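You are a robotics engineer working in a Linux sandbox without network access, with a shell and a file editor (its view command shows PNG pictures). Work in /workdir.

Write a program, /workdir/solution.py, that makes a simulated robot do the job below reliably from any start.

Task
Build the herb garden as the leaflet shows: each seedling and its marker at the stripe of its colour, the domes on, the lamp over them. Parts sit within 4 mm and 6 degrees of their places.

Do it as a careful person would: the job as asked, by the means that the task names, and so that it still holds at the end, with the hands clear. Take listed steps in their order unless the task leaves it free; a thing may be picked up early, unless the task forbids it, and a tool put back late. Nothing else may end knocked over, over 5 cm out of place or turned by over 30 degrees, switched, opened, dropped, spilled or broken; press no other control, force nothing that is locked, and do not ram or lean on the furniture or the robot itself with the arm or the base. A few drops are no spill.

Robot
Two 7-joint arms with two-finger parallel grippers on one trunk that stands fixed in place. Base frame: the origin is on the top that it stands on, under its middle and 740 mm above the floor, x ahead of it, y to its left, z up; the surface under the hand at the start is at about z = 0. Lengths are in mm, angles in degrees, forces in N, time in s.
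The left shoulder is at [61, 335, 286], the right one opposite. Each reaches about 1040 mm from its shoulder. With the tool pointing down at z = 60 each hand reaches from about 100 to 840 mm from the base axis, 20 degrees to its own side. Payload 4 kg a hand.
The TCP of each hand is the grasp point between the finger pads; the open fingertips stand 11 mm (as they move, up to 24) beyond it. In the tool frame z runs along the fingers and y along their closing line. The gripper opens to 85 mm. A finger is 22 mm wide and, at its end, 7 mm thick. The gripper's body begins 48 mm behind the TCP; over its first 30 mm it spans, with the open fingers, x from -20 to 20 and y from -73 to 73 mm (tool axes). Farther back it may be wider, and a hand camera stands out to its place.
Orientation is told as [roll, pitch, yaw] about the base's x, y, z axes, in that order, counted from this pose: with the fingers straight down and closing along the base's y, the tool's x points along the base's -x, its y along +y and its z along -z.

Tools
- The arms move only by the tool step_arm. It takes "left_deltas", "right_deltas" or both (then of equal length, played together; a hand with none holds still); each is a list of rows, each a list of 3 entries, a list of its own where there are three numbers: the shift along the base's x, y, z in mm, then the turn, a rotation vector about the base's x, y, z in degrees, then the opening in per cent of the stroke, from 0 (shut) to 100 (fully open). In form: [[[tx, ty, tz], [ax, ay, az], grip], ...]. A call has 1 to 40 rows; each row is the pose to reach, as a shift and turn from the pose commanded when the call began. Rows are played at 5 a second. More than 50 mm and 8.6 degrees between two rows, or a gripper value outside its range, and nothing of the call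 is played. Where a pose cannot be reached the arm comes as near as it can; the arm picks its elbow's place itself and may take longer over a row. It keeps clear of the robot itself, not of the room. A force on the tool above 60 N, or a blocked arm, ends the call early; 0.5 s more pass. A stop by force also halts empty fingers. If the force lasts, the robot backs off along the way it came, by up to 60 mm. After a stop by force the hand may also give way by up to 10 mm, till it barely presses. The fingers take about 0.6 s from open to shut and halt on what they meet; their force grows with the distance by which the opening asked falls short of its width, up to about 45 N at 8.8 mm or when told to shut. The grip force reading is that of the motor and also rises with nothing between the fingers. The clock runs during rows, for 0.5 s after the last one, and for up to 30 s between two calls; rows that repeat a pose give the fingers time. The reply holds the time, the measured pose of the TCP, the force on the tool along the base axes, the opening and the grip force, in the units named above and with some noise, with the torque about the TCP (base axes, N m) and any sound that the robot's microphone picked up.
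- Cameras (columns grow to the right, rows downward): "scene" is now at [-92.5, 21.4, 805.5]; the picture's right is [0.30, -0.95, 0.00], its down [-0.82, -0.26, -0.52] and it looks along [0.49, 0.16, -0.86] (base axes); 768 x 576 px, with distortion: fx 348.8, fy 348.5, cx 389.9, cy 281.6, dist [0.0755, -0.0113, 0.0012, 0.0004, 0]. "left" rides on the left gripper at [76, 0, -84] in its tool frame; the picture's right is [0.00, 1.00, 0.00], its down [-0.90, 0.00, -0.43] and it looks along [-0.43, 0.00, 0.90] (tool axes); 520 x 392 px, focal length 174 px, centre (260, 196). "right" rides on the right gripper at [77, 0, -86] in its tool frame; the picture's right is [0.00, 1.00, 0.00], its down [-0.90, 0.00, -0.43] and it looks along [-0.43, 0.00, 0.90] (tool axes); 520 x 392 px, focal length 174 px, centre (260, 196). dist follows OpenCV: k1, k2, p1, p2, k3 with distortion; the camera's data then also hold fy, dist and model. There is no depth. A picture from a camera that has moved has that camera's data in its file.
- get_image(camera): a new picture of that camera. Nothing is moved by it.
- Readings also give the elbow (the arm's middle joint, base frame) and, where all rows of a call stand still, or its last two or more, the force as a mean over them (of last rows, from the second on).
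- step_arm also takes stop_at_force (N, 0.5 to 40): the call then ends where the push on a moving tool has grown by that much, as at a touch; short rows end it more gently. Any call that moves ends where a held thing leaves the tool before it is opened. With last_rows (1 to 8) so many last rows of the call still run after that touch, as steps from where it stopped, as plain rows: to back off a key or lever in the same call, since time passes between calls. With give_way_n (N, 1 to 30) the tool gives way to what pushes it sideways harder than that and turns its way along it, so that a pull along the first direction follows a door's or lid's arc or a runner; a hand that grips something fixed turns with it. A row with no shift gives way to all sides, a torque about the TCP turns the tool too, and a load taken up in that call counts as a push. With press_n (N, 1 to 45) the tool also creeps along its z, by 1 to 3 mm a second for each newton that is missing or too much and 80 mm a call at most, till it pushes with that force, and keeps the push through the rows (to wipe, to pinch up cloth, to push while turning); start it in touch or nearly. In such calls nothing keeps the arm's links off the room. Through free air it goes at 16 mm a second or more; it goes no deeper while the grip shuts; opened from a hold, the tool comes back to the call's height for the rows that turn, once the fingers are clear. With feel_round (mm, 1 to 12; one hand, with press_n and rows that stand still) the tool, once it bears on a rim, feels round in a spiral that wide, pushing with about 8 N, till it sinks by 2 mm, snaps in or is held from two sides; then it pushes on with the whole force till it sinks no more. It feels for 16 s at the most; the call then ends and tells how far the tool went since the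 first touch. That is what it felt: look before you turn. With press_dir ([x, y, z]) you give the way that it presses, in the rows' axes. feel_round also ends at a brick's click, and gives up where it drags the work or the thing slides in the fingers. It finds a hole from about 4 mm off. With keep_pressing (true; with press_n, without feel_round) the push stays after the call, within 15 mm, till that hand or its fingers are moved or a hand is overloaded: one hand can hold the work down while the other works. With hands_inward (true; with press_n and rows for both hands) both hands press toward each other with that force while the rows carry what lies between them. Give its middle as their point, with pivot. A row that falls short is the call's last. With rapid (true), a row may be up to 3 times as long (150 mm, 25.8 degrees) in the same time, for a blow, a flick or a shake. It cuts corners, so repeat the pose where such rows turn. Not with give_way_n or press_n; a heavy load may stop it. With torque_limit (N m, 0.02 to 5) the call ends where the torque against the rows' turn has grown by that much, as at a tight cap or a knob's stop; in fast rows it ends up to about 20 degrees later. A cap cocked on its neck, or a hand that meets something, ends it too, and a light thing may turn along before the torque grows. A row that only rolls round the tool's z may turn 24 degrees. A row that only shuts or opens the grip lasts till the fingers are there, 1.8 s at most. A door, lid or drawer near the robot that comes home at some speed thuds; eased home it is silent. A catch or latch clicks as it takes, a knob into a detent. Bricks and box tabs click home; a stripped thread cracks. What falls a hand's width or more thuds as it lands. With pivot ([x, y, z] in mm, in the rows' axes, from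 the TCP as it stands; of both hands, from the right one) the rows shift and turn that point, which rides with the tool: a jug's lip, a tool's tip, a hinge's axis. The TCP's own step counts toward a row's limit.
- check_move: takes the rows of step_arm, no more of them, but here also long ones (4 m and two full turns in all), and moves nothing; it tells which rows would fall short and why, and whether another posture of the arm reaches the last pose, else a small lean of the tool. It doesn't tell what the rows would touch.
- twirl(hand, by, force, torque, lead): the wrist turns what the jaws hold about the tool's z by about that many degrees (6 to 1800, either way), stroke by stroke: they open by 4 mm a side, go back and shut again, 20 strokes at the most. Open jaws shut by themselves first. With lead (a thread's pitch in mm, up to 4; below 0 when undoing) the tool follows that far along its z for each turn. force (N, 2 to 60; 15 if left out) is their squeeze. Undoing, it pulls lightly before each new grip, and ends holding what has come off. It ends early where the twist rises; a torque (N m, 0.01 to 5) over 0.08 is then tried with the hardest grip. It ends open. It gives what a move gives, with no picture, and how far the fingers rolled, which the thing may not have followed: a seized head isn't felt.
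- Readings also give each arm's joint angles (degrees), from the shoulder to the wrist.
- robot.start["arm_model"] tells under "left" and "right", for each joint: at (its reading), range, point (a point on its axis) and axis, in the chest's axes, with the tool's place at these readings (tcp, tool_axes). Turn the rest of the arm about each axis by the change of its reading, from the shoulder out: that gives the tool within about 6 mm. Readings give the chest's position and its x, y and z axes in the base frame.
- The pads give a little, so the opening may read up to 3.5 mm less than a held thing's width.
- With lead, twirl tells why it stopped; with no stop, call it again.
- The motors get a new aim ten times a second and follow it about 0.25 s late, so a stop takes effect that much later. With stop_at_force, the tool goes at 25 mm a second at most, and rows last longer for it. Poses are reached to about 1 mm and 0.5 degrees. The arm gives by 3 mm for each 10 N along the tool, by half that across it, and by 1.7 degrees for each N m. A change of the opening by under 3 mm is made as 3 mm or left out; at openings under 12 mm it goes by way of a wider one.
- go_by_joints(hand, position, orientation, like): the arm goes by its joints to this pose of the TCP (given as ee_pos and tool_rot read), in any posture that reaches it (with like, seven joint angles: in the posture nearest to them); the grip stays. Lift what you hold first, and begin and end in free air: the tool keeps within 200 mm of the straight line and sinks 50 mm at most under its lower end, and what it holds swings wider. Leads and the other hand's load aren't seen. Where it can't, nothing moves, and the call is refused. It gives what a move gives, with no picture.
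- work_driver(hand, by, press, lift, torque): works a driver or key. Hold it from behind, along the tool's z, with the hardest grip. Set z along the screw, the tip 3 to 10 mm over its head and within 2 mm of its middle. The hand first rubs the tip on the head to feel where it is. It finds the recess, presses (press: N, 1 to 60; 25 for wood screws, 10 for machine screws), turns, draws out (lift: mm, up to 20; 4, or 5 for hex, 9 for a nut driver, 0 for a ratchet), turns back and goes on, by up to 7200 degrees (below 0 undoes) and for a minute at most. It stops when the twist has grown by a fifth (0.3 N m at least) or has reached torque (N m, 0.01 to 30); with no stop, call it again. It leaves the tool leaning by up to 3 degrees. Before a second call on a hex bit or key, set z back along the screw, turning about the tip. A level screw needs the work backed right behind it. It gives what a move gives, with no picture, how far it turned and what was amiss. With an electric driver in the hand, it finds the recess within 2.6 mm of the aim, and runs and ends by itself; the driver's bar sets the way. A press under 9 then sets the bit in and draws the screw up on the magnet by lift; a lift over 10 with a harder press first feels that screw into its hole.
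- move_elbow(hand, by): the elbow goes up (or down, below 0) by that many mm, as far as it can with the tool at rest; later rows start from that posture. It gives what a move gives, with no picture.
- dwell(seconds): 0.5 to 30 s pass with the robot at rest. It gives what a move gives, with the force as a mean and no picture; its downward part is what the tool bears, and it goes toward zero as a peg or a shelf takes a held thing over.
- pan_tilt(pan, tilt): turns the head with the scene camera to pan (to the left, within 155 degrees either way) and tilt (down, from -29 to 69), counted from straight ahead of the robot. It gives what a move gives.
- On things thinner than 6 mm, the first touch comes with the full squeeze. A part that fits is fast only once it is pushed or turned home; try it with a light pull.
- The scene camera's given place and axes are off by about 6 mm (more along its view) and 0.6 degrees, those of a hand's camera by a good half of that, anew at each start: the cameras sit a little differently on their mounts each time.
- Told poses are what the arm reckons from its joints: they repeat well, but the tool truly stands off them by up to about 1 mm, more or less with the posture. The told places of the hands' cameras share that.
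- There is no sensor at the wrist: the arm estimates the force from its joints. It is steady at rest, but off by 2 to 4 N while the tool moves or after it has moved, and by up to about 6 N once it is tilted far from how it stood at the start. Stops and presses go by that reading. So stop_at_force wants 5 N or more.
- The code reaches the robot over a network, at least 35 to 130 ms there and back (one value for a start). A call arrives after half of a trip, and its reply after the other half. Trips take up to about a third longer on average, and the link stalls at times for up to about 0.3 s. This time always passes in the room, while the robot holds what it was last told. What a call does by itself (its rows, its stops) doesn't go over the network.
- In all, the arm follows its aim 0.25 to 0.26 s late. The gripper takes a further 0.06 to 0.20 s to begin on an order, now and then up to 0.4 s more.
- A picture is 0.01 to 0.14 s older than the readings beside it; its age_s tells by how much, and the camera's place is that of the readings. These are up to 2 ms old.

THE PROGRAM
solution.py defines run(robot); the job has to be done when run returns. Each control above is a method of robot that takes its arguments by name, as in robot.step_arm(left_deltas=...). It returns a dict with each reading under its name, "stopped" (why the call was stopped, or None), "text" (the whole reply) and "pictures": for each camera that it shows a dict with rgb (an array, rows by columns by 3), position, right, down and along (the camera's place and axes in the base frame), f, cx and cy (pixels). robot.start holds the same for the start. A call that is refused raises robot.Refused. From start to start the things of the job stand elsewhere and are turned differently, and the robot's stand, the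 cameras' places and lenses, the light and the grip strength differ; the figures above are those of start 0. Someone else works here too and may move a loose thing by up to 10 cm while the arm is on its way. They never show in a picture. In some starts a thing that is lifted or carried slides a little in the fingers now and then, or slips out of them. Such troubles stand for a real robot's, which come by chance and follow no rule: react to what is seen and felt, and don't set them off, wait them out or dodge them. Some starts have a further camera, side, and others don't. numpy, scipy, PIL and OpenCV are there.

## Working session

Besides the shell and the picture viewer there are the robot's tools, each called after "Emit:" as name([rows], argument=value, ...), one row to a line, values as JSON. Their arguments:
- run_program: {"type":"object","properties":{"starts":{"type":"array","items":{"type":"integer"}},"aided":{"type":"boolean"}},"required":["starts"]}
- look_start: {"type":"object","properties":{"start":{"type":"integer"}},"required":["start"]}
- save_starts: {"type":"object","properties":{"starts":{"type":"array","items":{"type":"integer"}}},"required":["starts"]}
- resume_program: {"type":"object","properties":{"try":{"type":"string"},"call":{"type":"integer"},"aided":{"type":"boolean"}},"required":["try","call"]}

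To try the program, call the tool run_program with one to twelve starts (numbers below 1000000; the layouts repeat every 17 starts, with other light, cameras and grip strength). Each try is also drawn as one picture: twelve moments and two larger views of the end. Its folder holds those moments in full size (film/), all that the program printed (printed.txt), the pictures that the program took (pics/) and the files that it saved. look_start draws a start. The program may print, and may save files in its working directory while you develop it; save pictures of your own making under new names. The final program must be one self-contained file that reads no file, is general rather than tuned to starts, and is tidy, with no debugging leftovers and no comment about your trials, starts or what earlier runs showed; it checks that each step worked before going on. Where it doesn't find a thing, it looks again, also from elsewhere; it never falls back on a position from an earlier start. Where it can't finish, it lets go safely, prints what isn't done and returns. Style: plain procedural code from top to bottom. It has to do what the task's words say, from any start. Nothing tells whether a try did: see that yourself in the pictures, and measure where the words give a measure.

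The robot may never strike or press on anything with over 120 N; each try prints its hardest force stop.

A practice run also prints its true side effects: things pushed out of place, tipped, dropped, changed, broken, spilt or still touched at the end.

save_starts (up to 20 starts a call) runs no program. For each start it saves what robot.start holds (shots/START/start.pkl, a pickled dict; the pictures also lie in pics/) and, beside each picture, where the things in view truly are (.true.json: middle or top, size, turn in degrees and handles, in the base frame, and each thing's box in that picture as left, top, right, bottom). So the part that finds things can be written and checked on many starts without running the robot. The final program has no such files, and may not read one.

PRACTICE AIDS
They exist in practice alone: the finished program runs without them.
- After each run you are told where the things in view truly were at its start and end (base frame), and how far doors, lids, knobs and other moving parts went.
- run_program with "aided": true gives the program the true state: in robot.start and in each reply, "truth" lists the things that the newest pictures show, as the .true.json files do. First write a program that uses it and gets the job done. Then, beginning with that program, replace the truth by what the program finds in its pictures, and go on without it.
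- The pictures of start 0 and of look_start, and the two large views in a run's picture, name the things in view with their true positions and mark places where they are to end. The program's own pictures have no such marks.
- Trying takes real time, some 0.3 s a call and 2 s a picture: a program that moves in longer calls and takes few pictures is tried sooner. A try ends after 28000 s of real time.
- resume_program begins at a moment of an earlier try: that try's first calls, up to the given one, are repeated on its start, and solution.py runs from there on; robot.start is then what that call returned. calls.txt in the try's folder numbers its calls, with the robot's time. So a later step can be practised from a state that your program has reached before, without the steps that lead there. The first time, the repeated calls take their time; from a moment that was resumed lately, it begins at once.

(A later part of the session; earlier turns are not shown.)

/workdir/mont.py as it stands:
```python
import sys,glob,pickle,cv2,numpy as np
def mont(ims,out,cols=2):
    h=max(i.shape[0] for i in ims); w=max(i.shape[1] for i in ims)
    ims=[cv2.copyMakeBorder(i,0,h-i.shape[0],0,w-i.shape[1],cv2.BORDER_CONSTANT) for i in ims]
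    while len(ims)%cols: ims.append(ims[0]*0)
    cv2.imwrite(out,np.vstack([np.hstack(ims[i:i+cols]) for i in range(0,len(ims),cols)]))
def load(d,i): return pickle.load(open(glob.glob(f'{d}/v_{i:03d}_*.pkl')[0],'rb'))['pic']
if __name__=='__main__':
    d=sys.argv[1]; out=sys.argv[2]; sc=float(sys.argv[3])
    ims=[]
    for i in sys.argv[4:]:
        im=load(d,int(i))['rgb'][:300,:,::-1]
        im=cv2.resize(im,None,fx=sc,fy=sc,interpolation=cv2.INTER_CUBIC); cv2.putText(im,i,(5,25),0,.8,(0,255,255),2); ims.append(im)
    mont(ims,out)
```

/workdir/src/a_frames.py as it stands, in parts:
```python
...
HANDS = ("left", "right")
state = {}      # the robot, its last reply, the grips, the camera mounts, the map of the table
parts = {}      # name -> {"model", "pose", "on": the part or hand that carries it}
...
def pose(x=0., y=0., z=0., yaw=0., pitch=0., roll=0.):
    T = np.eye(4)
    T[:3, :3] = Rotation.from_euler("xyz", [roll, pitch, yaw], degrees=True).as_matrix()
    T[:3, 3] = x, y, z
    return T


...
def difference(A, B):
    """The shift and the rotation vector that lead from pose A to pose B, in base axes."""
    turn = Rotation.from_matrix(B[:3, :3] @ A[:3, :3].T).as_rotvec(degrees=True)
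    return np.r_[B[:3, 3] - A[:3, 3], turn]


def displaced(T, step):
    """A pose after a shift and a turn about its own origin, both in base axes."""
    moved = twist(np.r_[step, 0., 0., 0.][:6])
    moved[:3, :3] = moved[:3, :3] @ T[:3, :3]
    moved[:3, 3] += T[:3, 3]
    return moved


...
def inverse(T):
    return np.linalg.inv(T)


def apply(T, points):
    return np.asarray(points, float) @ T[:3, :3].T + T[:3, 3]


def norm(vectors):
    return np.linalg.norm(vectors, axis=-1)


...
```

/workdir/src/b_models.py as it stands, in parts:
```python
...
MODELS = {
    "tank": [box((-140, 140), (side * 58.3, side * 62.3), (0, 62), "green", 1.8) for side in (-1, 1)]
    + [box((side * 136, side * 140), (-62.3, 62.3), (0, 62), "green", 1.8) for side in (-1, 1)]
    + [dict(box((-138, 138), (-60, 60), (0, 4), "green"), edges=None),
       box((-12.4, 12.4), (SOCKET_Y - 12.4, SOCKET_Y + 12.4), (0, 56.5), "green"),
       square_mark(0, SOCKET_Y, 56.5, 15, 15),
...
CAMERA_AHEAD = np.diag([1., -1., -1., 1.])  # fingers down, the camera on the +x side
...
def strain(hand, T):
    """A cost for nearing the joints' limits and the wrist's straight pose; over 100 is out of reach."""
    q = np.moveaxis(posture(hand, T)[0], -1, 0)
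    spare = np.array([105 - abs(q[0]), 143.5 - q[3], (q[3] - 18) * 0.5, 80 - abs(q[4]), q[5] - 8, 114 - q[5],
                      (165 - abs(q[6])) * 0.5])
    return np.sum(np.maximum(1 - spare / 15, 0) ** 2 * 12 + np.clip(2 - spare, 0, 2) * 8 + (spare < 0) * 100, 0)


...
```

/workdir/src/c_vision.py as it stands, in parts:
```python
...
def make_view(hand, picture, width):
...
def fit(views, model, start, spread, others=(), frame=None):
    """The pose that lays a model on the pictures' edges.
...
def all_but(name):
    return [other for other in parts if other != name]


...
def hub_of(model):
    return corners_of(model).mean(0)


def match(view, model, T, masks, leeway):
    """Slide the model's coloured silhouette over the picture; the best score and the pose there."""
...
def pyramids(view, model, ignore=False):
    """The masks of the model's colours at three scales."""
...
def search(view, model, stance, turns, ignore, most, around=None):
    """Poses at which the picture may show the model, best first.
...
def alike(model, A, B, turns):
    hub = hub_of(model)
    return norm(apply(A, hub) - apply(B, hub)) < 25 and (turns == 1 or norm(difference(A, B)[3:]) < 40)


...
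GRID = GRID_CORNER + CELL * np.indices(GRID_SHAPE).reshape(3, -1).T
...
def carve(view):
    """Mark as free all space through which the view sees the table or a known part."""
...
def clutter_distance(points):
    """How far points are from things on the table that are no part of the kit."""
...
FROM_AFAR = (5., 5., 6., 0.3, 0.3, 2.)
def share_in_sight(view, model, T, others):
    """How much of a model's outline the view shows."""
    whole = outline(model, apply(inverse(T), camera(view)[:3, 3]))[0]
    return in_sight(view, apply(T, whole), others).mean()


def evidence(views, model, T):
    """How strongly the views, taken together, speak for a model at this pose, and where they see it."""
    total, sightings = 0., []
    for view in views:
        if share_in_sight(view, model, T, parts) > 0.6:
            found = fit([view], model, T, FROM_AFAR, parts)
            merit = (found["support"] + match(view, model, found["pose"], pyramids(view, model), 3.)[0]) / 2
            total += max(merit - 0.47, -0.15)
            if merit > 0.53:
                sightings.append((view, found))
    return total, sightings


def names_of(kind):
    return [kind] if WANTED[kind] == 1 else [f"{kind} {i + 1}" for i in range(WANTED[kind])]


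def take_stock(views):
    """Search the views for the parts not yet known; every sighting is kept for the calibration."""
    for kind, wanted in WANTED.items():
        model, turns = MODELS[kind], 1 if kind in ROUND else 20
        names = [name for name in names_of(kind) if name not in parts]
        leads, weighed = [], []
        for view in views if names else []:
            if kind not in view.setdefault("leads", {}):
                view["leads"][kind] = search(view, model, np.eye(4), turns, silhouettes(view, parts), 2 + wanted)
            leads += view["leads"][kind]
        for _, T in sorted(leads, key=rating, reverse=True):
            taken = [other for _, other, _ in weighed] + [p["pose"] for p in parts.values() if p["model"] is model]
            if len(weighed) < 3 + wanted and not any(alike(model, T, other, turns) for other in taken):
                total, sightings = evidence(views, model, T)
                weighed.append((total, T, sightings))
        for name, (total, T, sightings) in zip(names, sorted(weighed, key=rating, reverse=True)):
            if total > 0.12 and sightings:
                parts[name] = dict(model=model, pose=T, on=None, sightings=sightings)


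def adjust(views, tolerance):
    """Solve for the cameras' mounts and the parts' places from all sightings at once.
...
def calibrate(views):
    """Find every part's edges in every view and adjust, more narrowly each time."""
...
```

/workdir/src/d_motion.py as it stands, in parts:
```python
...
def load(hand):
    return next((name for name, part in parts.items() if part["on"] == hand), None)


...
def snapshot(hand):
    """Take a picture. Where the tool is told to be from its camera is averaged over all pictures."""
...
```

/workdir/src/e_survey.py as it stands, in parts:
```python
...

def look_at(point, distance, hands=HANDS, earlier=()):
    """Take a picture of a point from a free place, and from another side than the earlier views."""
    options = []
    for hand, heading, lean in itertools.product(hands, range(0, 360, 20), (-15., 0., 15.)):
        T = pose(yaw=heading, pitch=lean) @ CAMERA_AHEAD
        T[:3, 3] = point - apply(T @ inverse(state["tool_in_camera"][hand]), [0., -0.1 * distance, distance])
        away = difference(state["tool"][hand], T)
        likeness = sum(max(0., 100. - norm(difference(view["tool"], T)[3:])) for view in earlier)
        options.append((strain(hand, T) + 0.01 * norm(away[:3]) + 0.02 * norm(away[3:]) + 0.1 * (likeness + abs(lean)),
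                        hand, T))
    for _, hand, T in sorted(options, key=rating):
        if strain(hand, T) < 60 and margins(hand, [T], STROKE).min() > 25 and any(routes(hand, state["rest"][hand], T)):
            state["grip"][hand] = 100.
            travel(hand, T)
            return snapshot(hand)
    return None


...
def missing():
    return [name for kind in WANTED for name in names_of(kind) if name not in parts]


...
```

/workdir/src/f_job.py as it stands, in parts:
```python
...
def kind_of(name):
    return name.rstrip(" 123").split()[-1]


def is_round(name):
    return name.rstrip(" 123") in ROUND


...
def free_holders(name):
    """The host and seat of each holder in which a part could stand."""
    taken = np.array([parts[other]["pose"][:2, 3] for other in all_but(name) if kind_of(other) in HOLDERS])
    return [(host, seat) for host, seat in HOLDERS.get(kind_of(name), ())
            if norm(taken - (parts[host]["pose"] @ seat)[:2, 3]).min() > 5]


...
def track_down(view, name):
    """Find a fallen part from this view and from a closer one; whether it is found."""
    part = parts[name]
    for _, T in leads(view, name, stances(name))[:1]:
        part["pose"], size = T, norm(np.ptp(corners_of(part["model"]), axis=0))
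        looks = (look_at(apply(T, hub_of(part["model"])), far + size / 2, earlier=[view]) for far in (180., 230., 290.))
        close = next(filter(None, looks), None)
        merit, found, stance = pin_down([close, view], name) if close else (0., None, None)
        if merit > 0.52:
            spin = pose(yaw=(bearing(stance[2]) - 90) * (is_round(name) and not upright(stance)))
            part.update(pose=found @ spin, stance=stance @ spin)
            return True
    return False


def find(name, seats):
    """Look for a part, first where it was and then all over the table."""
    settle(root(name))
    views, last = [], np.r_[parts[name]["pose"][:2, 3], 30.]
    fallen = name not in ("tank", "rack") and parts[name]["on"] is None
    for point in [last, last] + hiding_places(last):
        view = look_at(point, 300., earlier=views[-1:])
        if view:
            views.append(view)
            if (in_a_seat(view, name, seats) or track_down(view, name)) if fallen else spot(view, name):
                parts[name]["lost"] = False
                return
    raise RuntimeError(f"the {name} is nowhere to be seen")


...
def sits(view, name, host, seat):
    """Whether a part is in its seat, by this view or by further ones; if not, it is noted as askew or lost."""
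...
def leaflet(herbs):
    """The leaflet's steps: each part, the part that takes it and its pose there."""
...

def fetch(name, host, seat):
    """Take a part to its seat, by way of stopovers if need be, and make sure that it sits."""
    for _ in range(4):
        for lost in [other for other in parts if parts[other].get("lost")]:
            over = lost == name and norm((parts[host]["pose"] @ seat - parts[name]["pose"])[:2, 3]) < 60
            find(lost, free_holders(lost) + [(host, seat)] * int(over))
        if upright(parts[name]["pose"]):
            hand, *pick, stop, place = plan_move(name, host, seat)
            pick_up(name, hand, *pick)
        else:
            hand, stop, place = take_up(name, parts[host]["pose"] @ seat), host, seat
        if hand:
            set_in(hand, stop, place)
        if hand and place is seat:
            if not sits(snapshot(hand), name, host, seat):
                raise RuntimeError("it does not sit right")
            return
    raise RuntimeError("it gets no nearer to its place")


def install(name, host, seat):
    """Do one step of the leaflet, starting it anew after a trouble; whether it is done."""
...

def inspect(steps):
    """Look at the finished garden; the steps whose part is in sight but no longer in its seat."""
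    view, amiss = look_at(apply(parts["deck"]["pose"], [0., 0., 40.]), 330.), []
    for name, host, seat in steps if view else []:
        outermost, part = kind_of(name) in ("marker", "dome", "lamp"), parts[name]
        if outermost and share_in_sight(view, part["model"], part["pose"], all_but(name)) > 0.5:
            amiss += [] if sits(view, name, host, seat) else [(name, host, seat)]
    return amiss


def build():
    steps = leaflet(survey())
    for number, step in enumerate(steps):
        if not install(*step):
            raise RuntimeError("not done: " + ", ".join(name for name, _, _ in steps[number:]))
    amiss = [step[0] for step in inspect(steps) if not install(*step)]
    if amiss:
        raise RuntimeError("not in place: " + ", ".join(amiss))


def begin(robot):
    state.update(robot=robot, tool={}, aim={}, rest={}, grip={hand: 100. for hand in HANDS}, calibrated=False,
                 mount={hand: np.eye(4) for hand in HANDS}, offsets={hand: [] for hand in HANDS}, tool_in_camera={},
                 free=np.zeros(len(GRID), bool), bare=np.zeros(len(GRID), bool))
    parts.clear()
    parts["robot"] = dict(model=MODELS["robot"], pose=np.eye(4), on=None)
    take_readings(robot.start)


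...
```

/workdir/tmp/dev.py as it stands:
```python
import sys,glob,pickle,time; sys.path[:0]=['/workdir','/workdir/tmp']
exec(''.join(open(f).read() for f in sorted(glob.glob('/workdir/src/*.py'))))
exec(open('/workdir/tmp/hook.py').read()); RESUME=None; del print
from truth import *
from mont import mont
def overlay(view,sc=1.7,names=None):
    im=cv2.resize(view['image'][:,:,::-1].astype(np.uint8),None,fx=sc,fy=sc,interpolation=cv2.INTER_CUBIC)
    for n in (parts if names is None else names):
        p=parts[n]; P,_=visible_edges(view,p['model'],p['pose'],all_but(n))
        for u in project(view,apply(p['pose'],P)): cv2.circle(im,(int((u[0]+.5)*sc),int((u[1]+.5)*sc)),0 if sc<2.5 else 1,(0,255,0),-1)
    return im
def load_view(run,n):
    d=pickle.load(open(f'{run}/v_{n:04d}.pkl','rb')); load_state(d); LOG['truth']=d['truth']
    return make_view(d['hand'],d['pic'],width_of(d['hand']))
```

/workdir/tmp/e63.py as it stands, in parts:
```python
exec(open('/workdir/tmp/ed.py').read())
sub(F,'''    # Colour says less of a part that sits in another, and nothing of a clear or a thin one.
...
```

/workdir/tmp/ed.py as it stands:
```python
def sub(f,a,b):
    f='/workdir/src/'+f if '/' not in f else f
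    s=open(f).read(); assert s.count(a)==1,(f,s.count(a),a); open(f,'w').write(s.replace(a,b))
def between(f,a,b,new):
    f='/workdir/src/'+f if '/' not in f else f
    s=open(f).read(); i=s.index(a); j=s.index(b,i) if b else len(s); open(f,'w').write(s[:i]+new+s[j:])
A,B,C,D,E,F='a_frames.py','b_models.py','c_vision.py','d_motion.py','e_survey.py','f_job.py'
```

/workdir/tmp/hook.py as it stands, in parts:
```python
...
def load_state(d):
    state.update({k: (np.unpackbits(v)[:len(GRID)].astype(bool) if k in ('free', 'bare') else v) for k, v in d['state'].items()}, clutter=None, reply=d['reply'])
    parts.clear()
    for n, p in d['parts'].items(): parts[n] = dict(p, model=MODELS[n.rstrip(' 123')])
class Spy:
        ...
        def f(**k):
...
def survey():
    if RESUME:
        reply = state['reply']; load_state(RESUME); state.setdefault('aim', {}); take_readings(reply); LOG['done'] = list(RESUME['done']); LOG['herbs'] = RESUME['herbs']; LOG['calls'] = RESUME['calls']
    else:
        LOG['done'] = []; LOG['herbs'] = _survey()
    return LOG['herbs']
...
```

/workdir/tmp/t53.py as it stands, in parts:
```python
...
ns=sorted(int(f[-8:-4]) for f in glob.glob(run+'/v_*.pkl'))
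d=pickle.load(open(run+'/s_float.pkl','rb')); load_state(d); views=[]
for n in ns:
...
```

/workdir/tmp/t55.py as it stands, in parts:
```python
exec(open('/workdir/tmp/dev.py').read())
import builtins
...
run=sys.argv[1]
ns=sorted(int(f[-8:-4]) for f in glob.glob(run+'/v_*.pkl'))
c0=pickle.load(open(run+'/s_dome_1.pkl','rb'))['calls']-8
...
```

```bash
cd /workdir; grep "mounts" runs/031_start224/log.txt | cut -c1-700; awk '/^== pot 1/{f=1} f{print} /pot 2: the pot 2 is nowhere/{exit}' runs/031_start224/log.txt | grep -v "step [lr]" | cut -c1-130 | head -90
```

```text
    mounts [[-2.64, 1.8, -4.12, -0.4, 0.22, 0.19], [-0.8, 1.24, 4.94, -0.11, -0.1, -0.36]] {'robot': ([0.0, 0.0], 0.0, 0), 'tank': ([310.9, -224.5], 67.0, 17), 'deck': ([240.0, 152.7], -34.1, 15), 'full rack': ([458.7, 94.3], -104.2, 15), 'lamp': ([481.6, -210.6], -93.2, 16), 'pot 1': ([211.9, -454.5], 5.4, 11), 'pot 2': ([211.9, -454.4], 3.5, 11), 'pot 3': ([251.0, -575.4], 15.1, 9), 'dome 1': ([535.4, -552.3], -5.3, 7), 'dome 2': ([479.5, -407.9], 4.9, 10), 'dome 3': ([518.7, -715.5], -33.2, 5), 'float': ([480.2, -36.6], 6.1, 13), 'basil seedling': ([304.5, -490.4], -10.8, 10), 'thyme seedling': ([389.9, -583.8], 3.9, 9), 'chives seedling': ([316.4, -429.3], -6.0, 12)}
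== pot 1 call 100 t 198 wall 429
    grasp pot 1 c9 right [-39, 279, 66, 0, 15, 0] at [1, -1, 66] w47+16 0.2s
  #104 picture right
    rec pot 1 sp0.8 m0.74 s0.74 n116 d[-0.1, 0.3, -0.2, -0.0, -0.0, -0.0]
    rec pot 1 sp3.0 m0.74 s0.74 n118 d[-0.2, 0.3, -0.3, -0.0, 0.0, -0.0]
    rec deck sp0.8 m0.94 s0.94 n257 d[0.9, -1.1, -0.6, 0.1, 0.0, 0.0]
    rec pot 1 sp0.8 m0.74 s0.74 n117 d[-0.0, 0.0, -0.2, -0.0, -0.0, 0.0]
    rec pot 1 sp3.0 m0.74 s0.74 n115 d[-0.1, 0.1, -0.3, 0.0, -0.0, 0.0]
    rec pot 2 sp0.8 m0.81 s0.81 n171 d[-0.3, 0.3, -0.4, -0.0, -0.0, -0.0]
    rec pot 2 sp3.0 m0.75 s0.75 n118 d[-0.2, 0.3, -0.3, 0.0, 0.0, 0.0]
    rec basil seedling sp0.8 m0.92 s0.92 n69 d[-0.3, 0.3, 0.2, 0.0, -0.0, 0.0]
    rec chives seedling sp0.8 m0.98 s0.98 n118 d[-0.3, 0.2, 0.2, 0.0, -0.0, -0.0]
  #107 picture right
    rec pot 1 sp0.8 m0.09 s0.09 n146 d[-1.1, -0.4, 0.2, 0.0, -0.0, 0.0]
    rec pot 1 sp3.0 m0.12 s0.12 n144 d[-1.8, -1.7, -0.1, -0.0, 0.0, 0.0]
    rec pot 1 sp6.0 m0.76 s0.76 n127 d[-0.9, 0.8, -0.6, -0.0, 0.0, -0.0]
    rec pot 1 sp3.0 m0.75 s0.75 n127 d[-0.1, 0.0, -0.1, -0.0, 0.0, 0.0]
pot 1: it is not between the fingers
    grasp pot 1 c11 right [-75, 325, 66, -24, 30, 0] at [-1, -5, 67] w47+16 0.2s
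  #110 go_b r t217 n0 [213.3, -455.5, 279.6] [-0.1, -15.0, 140.4] F[-1.1, 2.3, -0.1] w63.6 f0.2 q[-31, -2, 8, 116, 0, 81, 0] 
  #113 picture right
    rec pot 1 sp0.8 m0.79 s0.75 n179 d[0.2, 0.4, -0.4, -0.0, -0.0, -0.0]
    rec pot 1 sp3.0 m0.79 s0.75 n179 d[0.2, 0.5, -0.5, -0.0, -0.0, -0.0]
    rec pot 1 sp0.8 m0.79 s0.75 n179 d[0.0, 0.0, -0.4, -0.0, -0.0, -0.0]
    rec pot 1 sp3.0 m0.79 s0.75 n179 d[0.0, 0.2, -0.6, -0.0, -0.0, -0.0]
    rec pot 2 sp0.8 m0.08 s0.08 n158 d[0.9, 0.7, 0.4, -0.0, 0.0, -0.0]
    rec pot 2 sp3.0 m0.12 s0.12 n160 d[1.6, 1.9, 0.4, 0.0, -0.0, -0.0]
    rec pot 3 sp0.8 m0.75 s0.75 n146 d[-0.0, 0.7, -0.0, -0.0, 0.0, 0.0]
    rec pot 3 sp3.0 m0.75 s0.75 n146 d[-0.1, 0.8, -0.0, 0.0, 0.0, 0.0]
    rec basil seedling sp0.8 m0.97 s0.97 n132 d[0.4, 0.7, 0.1, -0.0, -0.0, -0.0]
    rec chives seedling sp0.8 m0.70 s0.96 n127 d[0.1, 0.7, 0.2, -0.0, -0.0, -0.0]
    rec chives seedling sp3.0 m0.71 s0.96 n127 d[0.3, 0.9, 0.1, -0.0, -0.0, -0.0]
  #116 picture right
    rec pot 1 sp0.8 m0.84 s0.84 n182 d[0.0, 0.1, -0.1, -0.0, -0.0, 0.0]
    rec pot 1 sp3.0 m0.84 s0.84 n182 d[0.1, 0.1, -0.2, -0.0, -0.0, 0.0]
  #122 picture right
    held pot 1 [0.81, 0.81, 0.81] d[-0.3, 0.7, 0.4, -0.1, 0.1, 0.1]
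    rec deck sp0.8 m0.88 s0.88 n412 d[-0.9, -0.8, -0.2, 0.1, -0.0, 0.1]
    rec deck sp3.0 m0.89 s0.89 n412 d[-0.9, -0.8, -0.3, 0.1, -0.1, 0.1]
  #125 picture right
    held pot 1 [0.85, 0.85, 0.85] d[0.3, 0.7, -0.2, -0.1, 0.4, 0.1]
    rec deck sp0.8 m0.91 s0.91 n353 d[0.2, -0.4, 0.2, -0.0, 0.0, -0.0]
   depth 0 [ 0.5  0.2 -0.3  0.2 -0.  -0.1] True
  #130 picture right
    rec deck sp0.8 m0.91 s0.91 n341 d[-0.0, -0.1, -0.2, -0.0, 0.1, -0.0]
    rec pot 1 sp2.0 m0.90 s0.90 n135 d[-0.2, 0.3, -1.0, 0.1, -0.1, -0.0]
== pot 2 call 130 t 244 wall 508
    grasp pot 2 c7 right [-40, 278, 66, -2, 15, 0] at [1, -1, 66] w47+16 0.2s
  #132 picture right
    rec pot 2 sp0.8 m0.03 s0.03 n173 d[0.2, -0.2, -0.0, 0.0, 0.0, 0.0]
    rec pot 2 sp3.0 m0.04 s0.04 n172 d[0.7, -0.7, -0.1, 0.0, 0.0, 0.0]
pot 2: it is no longer where it was
  #135 picture right
  #138 picture right
  #143 picture right
  #146 picture right
  #149 picture right
  #152 picture right
  #155 picture right
  #158 move r t291 n0 [295.6, -245.1, 228.6] [-0.2, 0.2, 80.1] F[-2.3, -1.4, -0.5] w85.2 f0.0 q[88, 48, 123, 126, -39, 86, -51] 
  #159 picture right
  #161 go_b r t300 n0 [296.0, -245.8, 280.2] [-0.1, 0.1, 80.2] F[-0.2, -0.7, 1.4] w85.2 f0.0 q[20, -6, 0, 117, 0, 69, -119] 
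  #164 picture right
  #167 picture right
  #172 picture right
  #174 go_b r t325 n0 [501.1, -676.0, 280.0] [-0.1, 0.0, 39.7] F[-3.1, 1.0, -1.2] w85.2 f0.0 q[-38, 36, 1, 60, 0, 83, -102] 
  #178 move r t334 n0 [458.1, -291.5, 280.7] [0.2, -0.3, -112.1] F[-1.2, -0.9, -0.9] w85.2 f0.0 q[-23, 18, -38, 94, 12, 72, 50] 
  #180 move r t338 n0 [507.1, -198.4, 227.3] [0.0, 0.0, -60.2] F[-1.2, 1.3, -2.0] w85.2 f0.0 q[-2, 28, -28, 88, 14, 67, 91] 
  #181 picture right
  #183 go_b r t342 n0 [506.7, -198.2, 280.0] [0.1, 0.1, -60.1] F[-1.5, 0.5, -0.5] w85.2 f0.1 q[15, 23, -1, 83, 0, 74, 103] 
  #188 picture left
  #191 picture left
  #197 picture right
  #203 picture left
  #206 picture left
  #209 picture left
  #212 picture left
pot 2: the pot 2 is nowhere to be seen
```

```bash
cd /workdir; awk '/^== post/{f=1} f{print} /dome 3: no free way/{n++; if(n==2) exit}' runs/031_start232/log.txt | cut -c1-175 | head -150
```

```text
== post call 438 t 715 wall 1342
    grasp post c2 left [45, 462, 172, -44, 0, 0] at [0, 0, 166] w14+16 0.1s
  #439 step r t718 n11 [348.3, -10.0, 339.9] [0.0, -0.1, -93.8] F[-0.4, -0.1, -0.9] w66.5 f0.1 q[32, 18, -22, 80, 7, 83, 32] 
  #440 step r t721 n10 [349.4, -330.5, 339.5] [0.1, 0.1, -119.8] F[-1.3, 0.5, -0.4] w66.5 f0.0 q[-3, -3, -2, 103, 0, 79, 61] 
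  #441 step l t723 n9 [389.2, 654.3, 216.9] [0.1, -0.1, -178.9] F[0.2, -0.4, 1.7] w30.0 f0.0 q[-25, 27, 29, 92, -14, 65, 57] 
  #442 picture left
    rec rack sp0.8 m0.94 s0.94 n117 d[1.2, -0.8, 0.1, 0.0, 0.0, -0.1]
    rec post sp0.8 m0.57 s0.57 n44 d[-0.1, -0.0, -0.0, 0.1, -0.1, 0.0]
    rec rack sp0.8 m0.95 s0.95 n117 d[0.0, -0.1, 0.1, 0.0, 0.0, -0.0]
  #443 step l t725 n1 [389.9, 652.8, 216.5] [0.0, 0.0, -178.9] F[0.5, -0.4, 2.5] w30.0 f0.1 q[-25, 27, 29, 92, -14, 65, 56] 
  #444 step l t727 n9 [389.7, 653.2, 176.4] [-0.1, 0.0, -179.4] F[0.0, 1.2, 2.9] w30.0 f0.0 q[-25, 30, 30, 96, -16, 59, 59] 
  #445 picture left
    rec rack sp0.8 m0.95 s0.95 n119 d[-0.2, 0.3, -0.0, 0.0, 0.0, 0.1]
    rec post sp0.8 m0.56 s0.56 n52 d[0.0, -0.3, -0.1, -0.1, 0.2, -0.1]
  #446 step l t728 n2 [390.0, 653.1, 172.0] [-0.1, 0.0, -179.4] F[-0.2, 0.7, 2.3] w30.0 f0.0 q[-25, 30, 29, 96, -17, 58, 59] 
  #447 step l t729 n2 [390.2, 653.2, 172.0] [-0.1, 0.0, -179.4] F[-0.3, 0.3, 1.6] w13.9 f41.8 q[-25, 30, 29, 96, -17, 58, 59] 
  #448 step l t731 n6 [390.3, 653.2, 232.2] [-0.1, 0.0, -179.5] F[0.4, -1.0, 0.6] w13.9 f41.9 q[-24, 26, 30, 90, -14, 68, 57] 
  #449 step l t734 n11 [420.5, 429.2, 304.8] [0.0, 0.3, 141.2] F[0.5, 0.8, -0.6] w13.9 f42.0 q[-3, 10, 16, 97, -3, 74, 58] 
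  #450 step l t737 n10 [283.6, 221.8, 303.7] [0.1, 0.1, 84.8] F[2.6, 0.1, 0.5] w13.9 f41.7 q[18, -7, -6, 114, -1, 73, 71] 
  #451 picture left
    held post [0.66, 0.66, 0.68] d[-0.4, -0.8, -0.2, 0.1, -0.0, -0.0]
    rec deck sp0.8 m0.96 s0.96 n154 d[1.0, -1.5, 0.0, -0.0, -0.0, -0.0]
    rec tank sp0.8 m0.64 s0.82 n122 d[-0.2, -0.3, -0.1, 0.0, -0.0, 0.0]
  #452 step l t738 n1 [284.1, 219.2, 293.8] [0.0, 0.0, 84.7] F[0.6, 0.7, 1.1] w13.9 f42.2 q[18, -6, -7, 115, -1, 71, 70] 
  #453 step l t741 n13 [284.9, 219.7, 229.8] [0.1, 0.0, 84.8] F[1.1, -0.6, 1.7] w13.9 f41.8 q[18, -2, -7, 124, 0, 58, 70] 
  #454 picture left
    held post [0.73, 0.72, 0.72] d[-0.3, -0.2, -0.2, -0.0, 0.0, -0.0]
    rec deck sp0.8 m0.94 s0.94 n192 d[-0.0, 0.9, 0.1, -0.0, 0.0, -0.0]
    rec tank sp0.8 m0.80 s0.80 n116 d[0.2, -0.5, -0.0, 0.0, -0.0, 0.1]
  #455 step l t742 n2 [285.2, 219.4, 226.0] [0.1, 0.0, 84.8] F[0.4, -0.2, 1.3] w13.9 f41.9 q[18, -2, -7, 124, 0, 57, 70] 
  #456 step l t746 n20 [285.0, 219.6, 185.9] [0.0, 0.0, 84.9] F[0.4, -0.8, 2.0] w13.9 f42.2 q[19, 3, -7, 130, 0, 48, 69] stopped in row 19 (left hand): the force on the tool c
   depth 0 [ 0.   0.  -0.1  0.   0.1  0.2] True
  #457 step l t748 n2 [285.0, 219.6, 185.9] [0.0, 0.0, 84.9] F[0.4, -0.8, 1.5] w23.5 f0.1 q[19, 3, -7, 130, 0, 48, 69] 
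  #458 step l t750 n6 [284.7, 220.2, 241.1] [-0.3, 0.1, 84.8] F[1.1, -0.9, -0.3] w23.5 f0.1 q[18, -3, -7, 123, 0, 60, 70] 
  #459 picture left
    rec deck sp0.8 m0.97 s0.97 n231 d[-0.2, 0.2, -0.1, -0.0, 0.0, -0.1]
    rec tank sp0.8 m0.74 s0.88 n138 d[0.1, -0.4, 0.1, 0.0, -0.0, -0.0]
    rec post sp2.0 m0.63 s0.63 n41 d[0.3, 0.3, -0.1, -0.1, 0.1, 0.1]
== lamp call 459 t 750 wall 1400
    grasp lamp c2 left [-23, 412, 27, -61, 0, 0] at [32, 0, 27] w32+16 0.5s
  #460 step l t753 n10 [440.5, 171.5, 159.1] [-0.1, -0.1, 95.6] F[-0.4, -0.1, 1.5] w47.5 f0.0 q[18, 24, -6, 106, 3, 50, 59] 
  #461 picture left
    rec lamp sp0.8 m0.83 s0.83 n153 d[0.0, 0.1, 0.1, -0.0, -0.0, -0.3]
    rec lamp sp3.0 m0.82 s0.82 n153 d[0.0, 0.1, 0.2, -0.0, -0.0, -0.3]
    rec deck sp0.8 m0.98 s0.98 n49 d[0.0, 1.3, -0.2, 0.0, -0.0, 0.0]
    rec lamp sp0.8 m0.83 s0.83 n153 d[0.0, 0.0, 0.1, -0.0, -0.0, -0.0]
    rec lamp sp3.0 m0.82 s0.82 n153 d[0.0, 0.0, 0.2, -0.0, -0.0, -0.1]
  #462 step l t754 n1 [440.4, 171.4, 159.8] [-0.2, 0.0, 95.6] F[-0.1, -0.2, 0.8] w47.5 f0.0 q[18, 24, -6, 106, 3, 50, 59] 
  #463 step l t760 n26 [440.3, 171.5, 31.2] [-0.2, -0.1, 95.7] F[0.5, 0.0, 2.1] w47.5 f0.0 q[20, 38, -3, 113, 5, 29, 57] 
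  #464 picture left
    rec lamp sp0.8 m0.74 s0.74 n32 d[0.5, 0.6, -0.1, 0.0, 0.0, -0.1]
    rec lamp sp3.0 m0.72 s0.72 n34 d[0.5, 0.6, -0.2, 0.0, -0.0, -0.0]
  #465 step l t760 n2 [441.5, 172.8, 26.8] [0.2, 0.0, 95.2] F[0.4, -0.5, 1.5] w47.5 f0.0 q[19, 39, -4, 113, 5, 28, 58] 
  #466 step l t762 n2 [441.0, 172.7, 27.5] [0.2, 0.1, 95.2] F[-0.3, 0.2, 1.8] w31.9 f41.8 q[19, 39, -4, 113, 5, 28, 58] 
  #467 step l t764 n6 [440.9, 172.5, 87.5] [0.2, 0.1, 95.2] F[0.8, 0.3, 0.3] w31.9 f42.1 q[18, 32, -6, 110, 4, 38, 58] 
  #468 step l t766 n7 [407.4, 168.4, 262.7] [0.0, 0.1, 93.7] F[1.3, -1.1, -0.9] w31.9 f41.6 q[19, 13, -7, 100, 2, 67, 60] 
  #469 step l t768 n6 [220.1, 194.5, 262.0] [0.0, 0.0, 84.5] F[2.3, -0.4, 0.5] w31.9 f42.1 q[24, -11, -13, 124, -3, 66, 60] 
  #470 picture left
    held lamp [0.64, 0.74, 0.73] d[-0.3, -0.9, -0.4, -0.1, 0.3, 0.0]
    rec deck sp0.8 m0.94 s0.94 n78 d[-0.4, -0.6, 0.0, -0.0, 0.0, 0.1]
    rec post sp0.8 m0.54 s0.54 n29 d[0.0, -0.0, -0.0, 0.1, -0.0, -0.1]
    aside from [220. 194. 262.]
  #471 step l t770 n6 [330.2, 195.2, 276.7] [-0.1, 0.0, 84.6] F[-1.7, -1.0, -0.5] w31.9 f41.7 q[19, 2, -7, 111, 0, 67, 69] 
  #472 picture left
    held lamp [0.74, 0.79, 0.78] d[-0.2, -1.0, -0.4, -0.1, 0.2, 0.1]
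    rec deck sp0.8 m0.95 s0.95 n137 d[0.3, -0.5, -0.2, 0.0, -0.0, -0.1]
    rec post sp0.8 m0.82 s0.82 n24 d[0.4, 0.3, -0.0, -0.4, 0.1, 0.2]
  #473 step l t772 n6 [220.1, 194.9, 262.3] [0.0, 0.0, 84.5] F[1.3, 0.1, 1.5] w31.9 f41.6 q[24, -11, -13, 124, -3, 66, 60] 
    aside seen True
  #474 step l t772 n1 [220.0, 194.8, 251.8] [-0.2, 0.5, 85.1] F[0.5, -0.6, 2.3] w31.9 f41.9 q[23, -10, -13, 126, -3, 64, 60] 
  #475 step l t774 n2 [219.9, 195.8, 244.0] [-0.2, 0.5, 85.1] F[1.0, -1.9, 1.0] w31.9 f41.5 q[23, -10, -13, 127, -3, 62, 60] 
  #476 picture left
    held lamp [0.75, 0.71, 0.62] d[-0.3, 0.0, -0.2, 0.0, 0.4, -0.1]
    rec deck sp0.8 m0.95 s0.95 n74 d[-0.3, 0.5, 0.1, -0.0, 0.0, 0.1]
    rec post sp0.8 m0.49 s0.49 n28 d[0.3, -0.1, -0.0, -0.1, 0.2, -0.1]
    aside from [220. 196. 244.]
  #477 step l t776 n6 [328.9, 194.8, 260.0] [-0.1, 0.3, 84.8] F[1.4, -0.1, -1.3] w31.9 f41.7 q[19, 2, -7, 113, 0, 64, 69] 
  #478 picture left
    held lamp [0.72, 0.73, 0.82] d[-0.2, -1.0, -0.4, -0.1, 0.2, 0.2]
    rec deck sp0.8 m0.95 s0.95 n126 d[0.5, -0.3, -0.1, 0.0, -0.0, -0.1]
    rec post sp0.8 m0.90 s0.90 n23 d[0.2, 0.1, -0.0, -0.0, -0.0, 0.1]
  #479 step l t779 n6 [220.6, 194.6, 244.4] [0.0, 0.3, 84.8] F[-0.9, 0.1, 0.4] w31.9 f41.7 q[24, -9, -13, 127, -3, 62, 60] 
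    aside seen True
  #480 step l t780 n2 [220.5, 194.9, 239.6] [-0.1, 0.3, 84.8] F[-0.8, -0.2, 1.6] w31.9 f42.0 q[24, -9, -13, 128, -3, 61, 60] 
  #481 step l t783 n13 [221.1, 194.9, 216.2] [-0.5, 0.2, 84.8] F[-0.2, -0.2, 2.8] w31.9 f41.8 q[24, -7, -14, 131, -2, 55, 58] stopped in row 13 (left hand): the force on the t
   depth 0 [ 1.2 -0.5 -0.7 -0.1 -0.4 -0.1] True
  #482 step l t784 n2 [220.8, 195.4, 216.1] [-0.5, 0.2, 84.8] F[-0.8, -0.8, 2.2] w42.0 f0.0 q[24, -7, -14, 131, -2, 55, 58] 
  #483 step l t786 n6 [220.9, 195.3, 271.7] [-0.2, 0.1, 84.8] F[0.0, -0.1, -0.7] w42.0 f0.0 q[24, -11, -13, 123, -3, 68, 60] 
  #484 picture left
    rec deck sp0.8 m0.92 s0.92 n217 d[-0.2, 0.2, -0.2, -0.0, 0.0, 0.0]
    rec post sp0.8 m0.65 s0.65 n22 d[-0.2, 0.2, -0.0, -0.5, -0.6, -0.1]
    rec lamp sp2.0 m0.85 s0.85 n89 d[-1.6, -1.7, -3.0, 0.4, -3.7, -0.0]
== inspect call 484
  #485 step l t788 n4 [203.6, 192.9, 317.2] [0.2, -0.2, 80.2] F[2.2, -0.5, 0.5] w85.2 f0.1 q[25, -15, -13, 117, -3, 78, 63] 
  #486 picture left
    rec deck sp0.8 m0.99 s0.99 n211 d[-0.3, -0.3, 0.1, -0.0, 0.0, 0.1]
    rec basil marker sp2.0 m0.71 s0.76 n33 d[0.4, -0.8, -0.5, 0.7, -0.1, 0.0]
    rec deck sp0.8 m0.99 s0.99 n218 d[-0.0, -0.0, 0.1, -0.0, 0.0, 0.0]
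    rec thyme marker sp2.0 m0.80 s0.80 n38 d[0.0, -0.5, -0.1, 0.5, 0.1, -0.7]
    rec deck sp0.8 m0.99 s0.99 n218 d[0.0, 0.0, 0.1, -0.0, 0.0, 0.0]
    rec chives marker sp2.0 m0.64 s0.87 n31 d[2.4, -0.3, -0.5, 1.1, 1.3, 0.2]
    rec deck sp0.8 m0.99 s0.99 n218 d[0.0, 0.0, 0.1, -0.0, 0.0, 0.0]
    rec dome 3 sp2.0 m0.52 s0.81 n22 d[0.8, 0.3, -0.1, 0.7, -0.5, 0.0]
    rec dome 3 sp5.0 m0.49 s0.89 n24 d[0.6, -0.2, -1.1, -0.1, 0.0, -0.0]
    rec deck sp0.8 m0.99 s0.99 n218 d[0.0, 0.0, 0.1, -0.0, 0.0, -0.0]
    rec post sp0.8 m0.68 s0.68 n18 d[0.3, -0.2, 0.0, 0.1, 0.1, -0.0]
    rec lamp sp2.0 m0.75 s0.75 n128 d[-1.4, -1.1, -3.3, 0.5, -1.5, 0.9]
== dome 3 call 486 t 788 wall 1468
  #487 step l t790 n8 [201.3, 71.4, 213.6] [0.3, -15.3, 80.2] F[0.0, -0.7, 1.9] w85.2 f0.1 q[43, 18, -33, 110, 16, 71, 16] 
  #488 picture left
    rec dome 3 sp2.0 m0.82 s0.82 n74 d[-1.8, 0.0, 0.7, -0.8, -0.2, 0.0]
    grasp dome 3 c36 left [-66, 505, 102, -14, 60, 0] at [14, 4, 41] w57+16 4.1s
  #489 step l t799 n9 [217.4, 131.3, 255.8] [-0.1, -60.1, 99.9] F[0.2, -0.6, 0.8] w73.2 f0.0 q[53, 41, -22, 90, 17, 112, -1] 
  #490 picture left
    rec deck sp0.8 m0.85 s0.85 n86 d[-2.0, 1.7, 0.4, -0.0, 0.0, 0.0]
    rec deck sp3.0 m0.87 s0.87 n86 d[-2.0, 2.1, 0.3, 0.0, 0.0, 0.0]
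    rec dome 3 sp0.8 m0.75 s0.75 n54 d[-0.4, 0.3, -0.1, -0.2, -0.4, 0.0]
    rec deck sp0.8 m0.91 s0.91 n91 d[-0.1, 0.4, 0.3, -0.0, 0.0, 0.0]
  #491 step l t800 n1 [214.9, 135.0, 256.1] [-0.3, -59.6, 99.9] F[0.6, -1.2, 2.0] w73.2 f0.0 q[53, 40, -22, 92, 17, 111, -1] 
  #492 step l t806 n30 [214.8, 134.3, 106.4] [-0.4, -59.6, 100.1] F[-0.2, -1.2, 3.2] w73.2 f0.0 q[54, 56, -19, 95, 21, 93, -6] 
  #493 picture left
    rec deck sp0.8 m0.91 s0.91 n72 d[0.3, -0.7, 0.5, -0.0, 0.1, 0.1]
    rec dome 3 sp0.8 m0.79 s0.79 n72 d[0.2, 0.8, -0.2, 0.1, 0.3, 0.0]
  #494 step l t807 n2 [216.3, 133.5, 102.8] [-0.3, -60.0, 100.0] F[-1.0, -0.9, 2.2] w73.2 f0.0 q[55, 57, -19, 94, 21, 93, -6] 
  #495 step l t809 n2 [216.1, 133.5, 102.9] [-0.3, -60.0, 100.0] F[-0.7, -1.2, 2.5] w54.0 f11.0 q[55, 57, -19, 94, 21, 93, -6] 
  #496 step l t811 n6 [216.1, 134.0, 162.8] [-0.3, -59.8, 100.0] F[-0.1, -1.8, -0.7] w54.0 f11.0 q[54, 50, -20, 94, 19, 100, -4] 
dome 3: no free way for the left hand
  #497 step l t813 n6 [215.7, 133.6, 222.9] [-0.2, -59.9, 99.9] F[0.3, -1.5, -1.3] w54.0 f11.1 q[53, 44, -21, 93, 18, 107, -2] 
  #498 step l t819 n37 [215.9, 133.9, 113.9] [-0.3, -60.0, 100.0] F[-1.2, -1.7, -0.5] w54.0 f10.0 q[55, 56, -19, 95, 20, 94, -5] stopped in row 24 (left hand): the force on th
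  #499 step l t820 n2 [215.9, 134.0, 113.9] [-0.3, -60.0, 100.0] F[-1.2, -1.7, -0.5] w64.3 f0.1 q[55, 56, -19, 95, 20, 94, -5] 
  #500 step l t822 n7 [216.0, 133.9, 183.8] [-0.2, -59.8, 99.9] F[-1.6, -1.0, 1.4] w64.3 f0.0 q[54, 48, -20, 94, 18, 102, -3] 
  #501 step l t825 n7 [220.8, 118.7, 284.0] [-0.4, -37.4, 99.8] F[0.1, 1.1, -0.1] w85.2 f0.0 q[47, 25, -24, 94, 15, 101, 5] 
  #502 step l t826 n6 [226.2, 75.1, 213.6] [0.2, -15.0, 100.0] F[-0.1, -0.4, 2.9] w85.2 f0.2 q[42, 19, -26, 107, 12, 71, 8] 
  #503 picture left
    rec dome 3 sp2.0 m0.74 s0.74 n72 d[-0.9, -0.1, -1.6, -0.7, 1.1, -0.0]
    grasp dome 3 c40 left [-66, 503, 103, -14, 60, 0] at [14, 4, 41] w57+16 5.8s
  #504 step l t836 n8 [216.3, 133.2, 256.2] [0.4, -59.9, 99.6] F[-0.3, -2.0, 2.2] w73.2 f0.0 q[53, 41, -21, 91, 17, 111, 0] 
  #505 picture left
    rec deck sp0.8 m0.91 s0.91 n94 d[-0.1, 0.7, 0.5, 0.0, 0.0, -0.0]
    rec dome 3 sp0.8 m0.70 s0.70 n52 d[-0.4, -0.1, -0.3, -0.1, -0.1, 0.0]
    rec deck sp0.8 m0.94 s0.94 n91 d[0.0, 0.2, 0.4, 0.0, 0.0, -0.0]
  #506 step l t837 n1 [214.7, 134.0, 256.0] [-0.5, -60.2, 99.8] F[0.3, -2.0, 0.7] w73.2 f0.0 q[54, 41, -21, 91, 17, 111, -1] 
  #507 step l t843 n30 [215.2, 134.0, 106.0] [-0.7, -59.9, 100.1] F[-0.7, -1.5, 2.5] w73.2 f0.0 q[55, 56, -18, 95, 20, 93, -5] 
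  #508 picture left
    rec deck sp0.8 m0.89 s0.89 n71 d[0.2, -0.7, 0.5, -0.0, 0.1, 0.0]
    rec deck sp3.0 m0.91 s0.91 n65 d[1.3, -0.3, 0.5, 0.0, 0.2, -0.5]
    rec dome 3 sp0.8 m0.85 s0.85 n72 d[0.1, 0.5, -0.1, 0.0, 0.3, -0.0]
  #509 step l t844 n2 [215.2, 133.9, 102.6] [0.4, -59.8, 99.2] F[0.1, -0.5, 1.7] w73.2 f0.1 q[55, 57, -18, 95, 20, 93, -5] 
  #510 step l t846 n2 [215.6, 133.8, 102.4] [0.3, -59.8, 99.7] F[0.7, -0.7, 1.5] w53.5 f10.2 q[55, 57, -18, 94, 20, 93, -5] 
  #511 step l t848 n6 [215.5, 133.8, 162.4] [0.5, -60.0, 99.5] F[-0.9, -1.2, -0.8] w53.5 f10.1 q[54, 50, -19, 94, 19, 100, -3] 
```

```bash
cd /workdir; cat > tmp/e64.py <<'E'
exec(open('/workdir/tmp/ed.py').read())
between(C,'def evidence(views, model, T):','def names_of','''def evidence(views, model, T):
    """How strongly the views, taken together, speak for a model near this pose, its pose by them and its sightings."""
    for _ in range(2):
        total, sightings = 0., []
        for view in views:
            if share_in_sight(view, model, T, parts) > 0.6:
                found = fit([view], model, T, FROM_AFAR, parts)
                merit = (found["support"] + match(view, model, found["pose"], pyramids(view, model), 3.)[0]) / 2
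                total += max(merit - 0.47, -0.15)
                sightings += [(view, found)] if merit > 0.53 else []
        if not sightings:
            break
        T = displaced(T, np.median([difference(T, found["pose"]) for _, found in sightings], 0) * [1, 1, 0, 0, 0, 1])
    return total * bool(sightings), T, sightings


''')
sub(C,'''                total, sightings = evidence(views, model, T)
                weighed.append((total, T, sightings))
''','''                total, T, sightings = evidence(views, model, T)
                weighed += [] if any(alike(model, T, other, turns) for other in taken) else [(total, T, sightings)]
''')
sub(C,'if total > 0.12 and sightings:','if total > 0.12:')
between(E,'def look_at(','    for _, hand, T in sorted(options','''def look_at(point, distance, hands=HANDS, earlier=()):
    """Take a picture of a point from a free place, if need be a farther one, and from another side than before."""
    options = []
    for hand, heading, lean, farther in itertools.product(hands, range(0, 360, 20), (-15., 0., 15.), (0., 50., 110.)):
        T, sight = pose(yaw=heading, pitch=lean) @ CAMERA_AHEAD, (distance + farther) * np.array([0., -0.1, 1.])
        T[:3, 3] = point - apply(T @ inverse(state["tool_in_camera"][hand]), sight)
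        away = difference(state["tool"][hand], T)
        likeness = sum(max(0., 100. - norm(difference(view["tool"], T)[3:])) for view in earlier)
        cost = strain(hand, T) + farther + 0.01 * norm(away[:3]) + 0.02 * norm(away[3:]) + 0.1 * (likeness + abs(lean))
        options.append((cost, hand, T))
''')
sub(F,'''        looks = (look_at(apply(T, hub_of(part["model"])), far + size / 2, earlier=[view]) for far in (180., 230., 290.))
        close = next(filter(None, looks), None)
''','''        close = look_at(apply(T, hub_of(part["model"])), 180. + size / 2, earlier=[view])
''')
sub(F,'''    """Look for a part, first where it was and then all over the table."""''','''    """Look for a part, first where it was and then all over the table; returns the view that shows it."""''')
sub(F,'''                parts[name]["lost"] = False
                return
''','''                parts[name]["lost"] = False
                return view
''')
sub(F,'''def fetch(name, host, seat):''','''def confirm(view, name, host, seat):
    if not sits(view, name, host, seat):
        raise RuntimeError("it does not sit right")


def fetch(name, host, seat):''')
sub(F,'''            find(lost, free_holders(lost) + [(host, seat)] * int(over))
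''','''            view = find(lost, free_holders(lost) + [(host, seat)] * int(over))
            if over and parts[name]["on"] == host:
                return confirm(view, name, host, seat)
''')
sub(F,'''            if not sits(snapshot(hand), name, host, seat):
                raise RuntimeError("it does not sit right")
            return
''','''            return confirm(snapshot(hand), name, host, seat)
''')
between(F,'def inspect(steps):','def begin(robot):','''def inspect(steps):
    """Look at the garden; those of these steps whose part is in sight but no longer in its seat."""
    view, amiss = look_at(apply(parts["deck"]["pose"], [0., 0., 40.]), 330.), []
    for name, host, seat in steps if view else []:
        outermost, part = kind_of(name) in ("marker", "dome", "lamp"), parts[name]
        if outermost and share_in_sight(view, part["model"], part["pose"], all_but(name)) > 0.5:
            amiss += [] if sits(view, name, host, seat) else [(name, host, seat)]
    return amiss


def carry_out(steps, later=()):
    for number, step in enumerate(steps):
        if not install(*step):
            raise RuntimeError("not done: " + ", ".join(name for name, _, _ in [*steps[number:], *later]))


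def build():
    """Follow the leaflet. What has been disturbed is put right before the lamp bars the way to it."""
    *steps, lamp = leaflet(survey())
    carry_out(steps, [lamp])
    carry_out(inspect(steps) + [lamp])
    amiss = inspect(steps + [lamp])
    if amiss:
        raise RuntimeError("not in place: " + ", ".join(name for name, _, _ in amiss))


''')
E
python3 tmp/e64.py; cat tmp/truth.py | head -30; cat tmp/layouts.txt | head -3
cat > tmp/t56.py <<'E'
exec(open('/workdir/tmp/dev.py').read())
import builtins,json,re
def print(*a): pass
run=sys.argv[1]; start=int(re.search(r'start(\d+)',run)[1])
ns=sorted(int(f[-8:-4]) for f in glob.glob(run+'/v_*.pkl'))
D=[pickle.load(open(f'{run}/v_{n:04d}.pkl','rb')) for n in ns[:22]]
last=pickle.load(open(run+'/s_float.pkl','rb')); D=[d for d,n in zip(D,ns) if n<=last['calls']]
load_state(last); ref={n:p['pose'] for n,p in parts.items()}; refclutter=(clutter_distance(GRID)<0); reftable=state['table']
parts.clear(); parts['robot']=dict(model=MODELS['robot'],pose=np.eye(4),on=None)
state.update(calibrated=False,mount={h:np.eye(4) for h in HANDS},free=np.zeros(len(GRID),bool),bare=np.zeros(len(GRID),bool))
first=[d for d in D if len(d['parts'])==1]
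views=[make_view(d['hand'],d['pic'],85.) for d in first]
for v in views: carve(v)
t=time.time(); take_stock(views); t=time.time()-t; adjust(views,2.)
for v in views: carve(v)
miss=missing()
for d in D[len(first):]:
    views.append(make_view(d['hand'],d['pic'],85.)); carve(views[-1])
    if missing(): take_stock(views)
before={n:p['pose'].copy() for n,p in parts.items()}
calibrate(views); bad=[]
for n,p in parts.items():
    k=n.rstrip(' 123').replace('full ','')
    d=min((difference(T,p['pose']) for m,T in ref.items() if m.rstrip(' 123')==k),key=lambda d:norm(d[:2]))
    if norm(d[:2])>3 or (not is_round(n) and abs(d[5])>2): bad.append((n,p['pose'][:2,3].round().tolist(),d.round(1).tolist()))
    if not is_round(n) and abs(difference(before[n],p['pose'])[5])>90: bad.append((n,'flipped back'))
P=[p['pose'][:2,3] for p in parts.values()]; dup=min(norm(a-b) for a,b in itertools.combinations(P,2))
cl=clutter_distance(GRID)<0
builtins.print(run[5:],f'{t:.0f}s',miss,missing(),bad,'DUP' if dup<30 else '',f'clutter {cl.sum()/refclutter.sum():.2f}', 'TABLE' if len(reftable)!=len(state['table']) or np.abs(np.sort(reftable[:,2])-np.sort(state['table'][:,2])).max()>20 else '')
E
nproc; ls runs/03*/s_float.pkl runs/02[0-9]*/s_float.pkl | sed 's/.s_float.pkl//' | while read r; do [ -f $r/v_0004.pkl -o -f $r/v_0003.pkl ] && echo $r; done > tmp/surveys.txt; wc -l tmp/surveys.txt; grep "runs/03" tmp/surveys.txt | timeout 570 xargs -P 8 -n1 python3 tmp/t56.py 2>&1 | cut -c1-250
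```

```text
import json,glob,pickle,numpy as np
NAME={'herb garden tank':'tank','water level float':'float','planting deck':'deck','wick pot':'pot','seedling dome':'dome','lamp post':'post','grow lamp head':'lamp'}
CENTRE={'tank':(0,12.3,31),'float':(0,0,37),'deck':(0,0,11),'pot':(0,0,26),'dome':(0,0,29.5),'post':(0,0,95),'lamp':(0,29.2,12.5),'seedling':(0,0,40),'marker':(0,0,25)}
def true_parts(things,pose):
    out=[]
    for t in things:
        k=NAME.get(t['name'],t['name'])
        if k.split()[-1] not in CENTRE: continue
        T=pose(*t['centre'],t['yaw'])@pose(*-np.array(CENTRE[k.split()[-1]]))
        if not any(k==a and np.linalg.norm(T[:3,3]-B[:3,3])<5 for a,B in out): out.append((k,T))
    return out
def layout(s):
    return [t for f in glob.glob(f'/workdir/shots/{s%17}/pics/*.true.json') for t in json.load(open(f))['things']]
0 runs/022_start51
1 runs/021_start52
2 runs/022_start53
2
76 tmp/surveys.txt
030_start206 156s [] [] [('tank', [193.0, 169.0], [0.1, 0.1, 0.4, 0.0, 0.1, 179.9]), ('tank', 'flipped back')]  clutter 1.05 
030_start204 157s [] [] []  clutter 1.03 
030_start200 172s [] [] []  clutter 1.04 
030_start203 171s [] [] []  clutter 0.88 
030_start205 173s [] [] []  clutter 1.07 
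030_start202 175s [] [] []  clutter 1.04 
030_start207 180s [] [] []  clutter 0.90 
030_start201 185s [] [] []  clutter 1.06 
030_start208 172s [] [] []  clutter 1.04 
031_start212 168s [] [] []  clutter 1.00 
```

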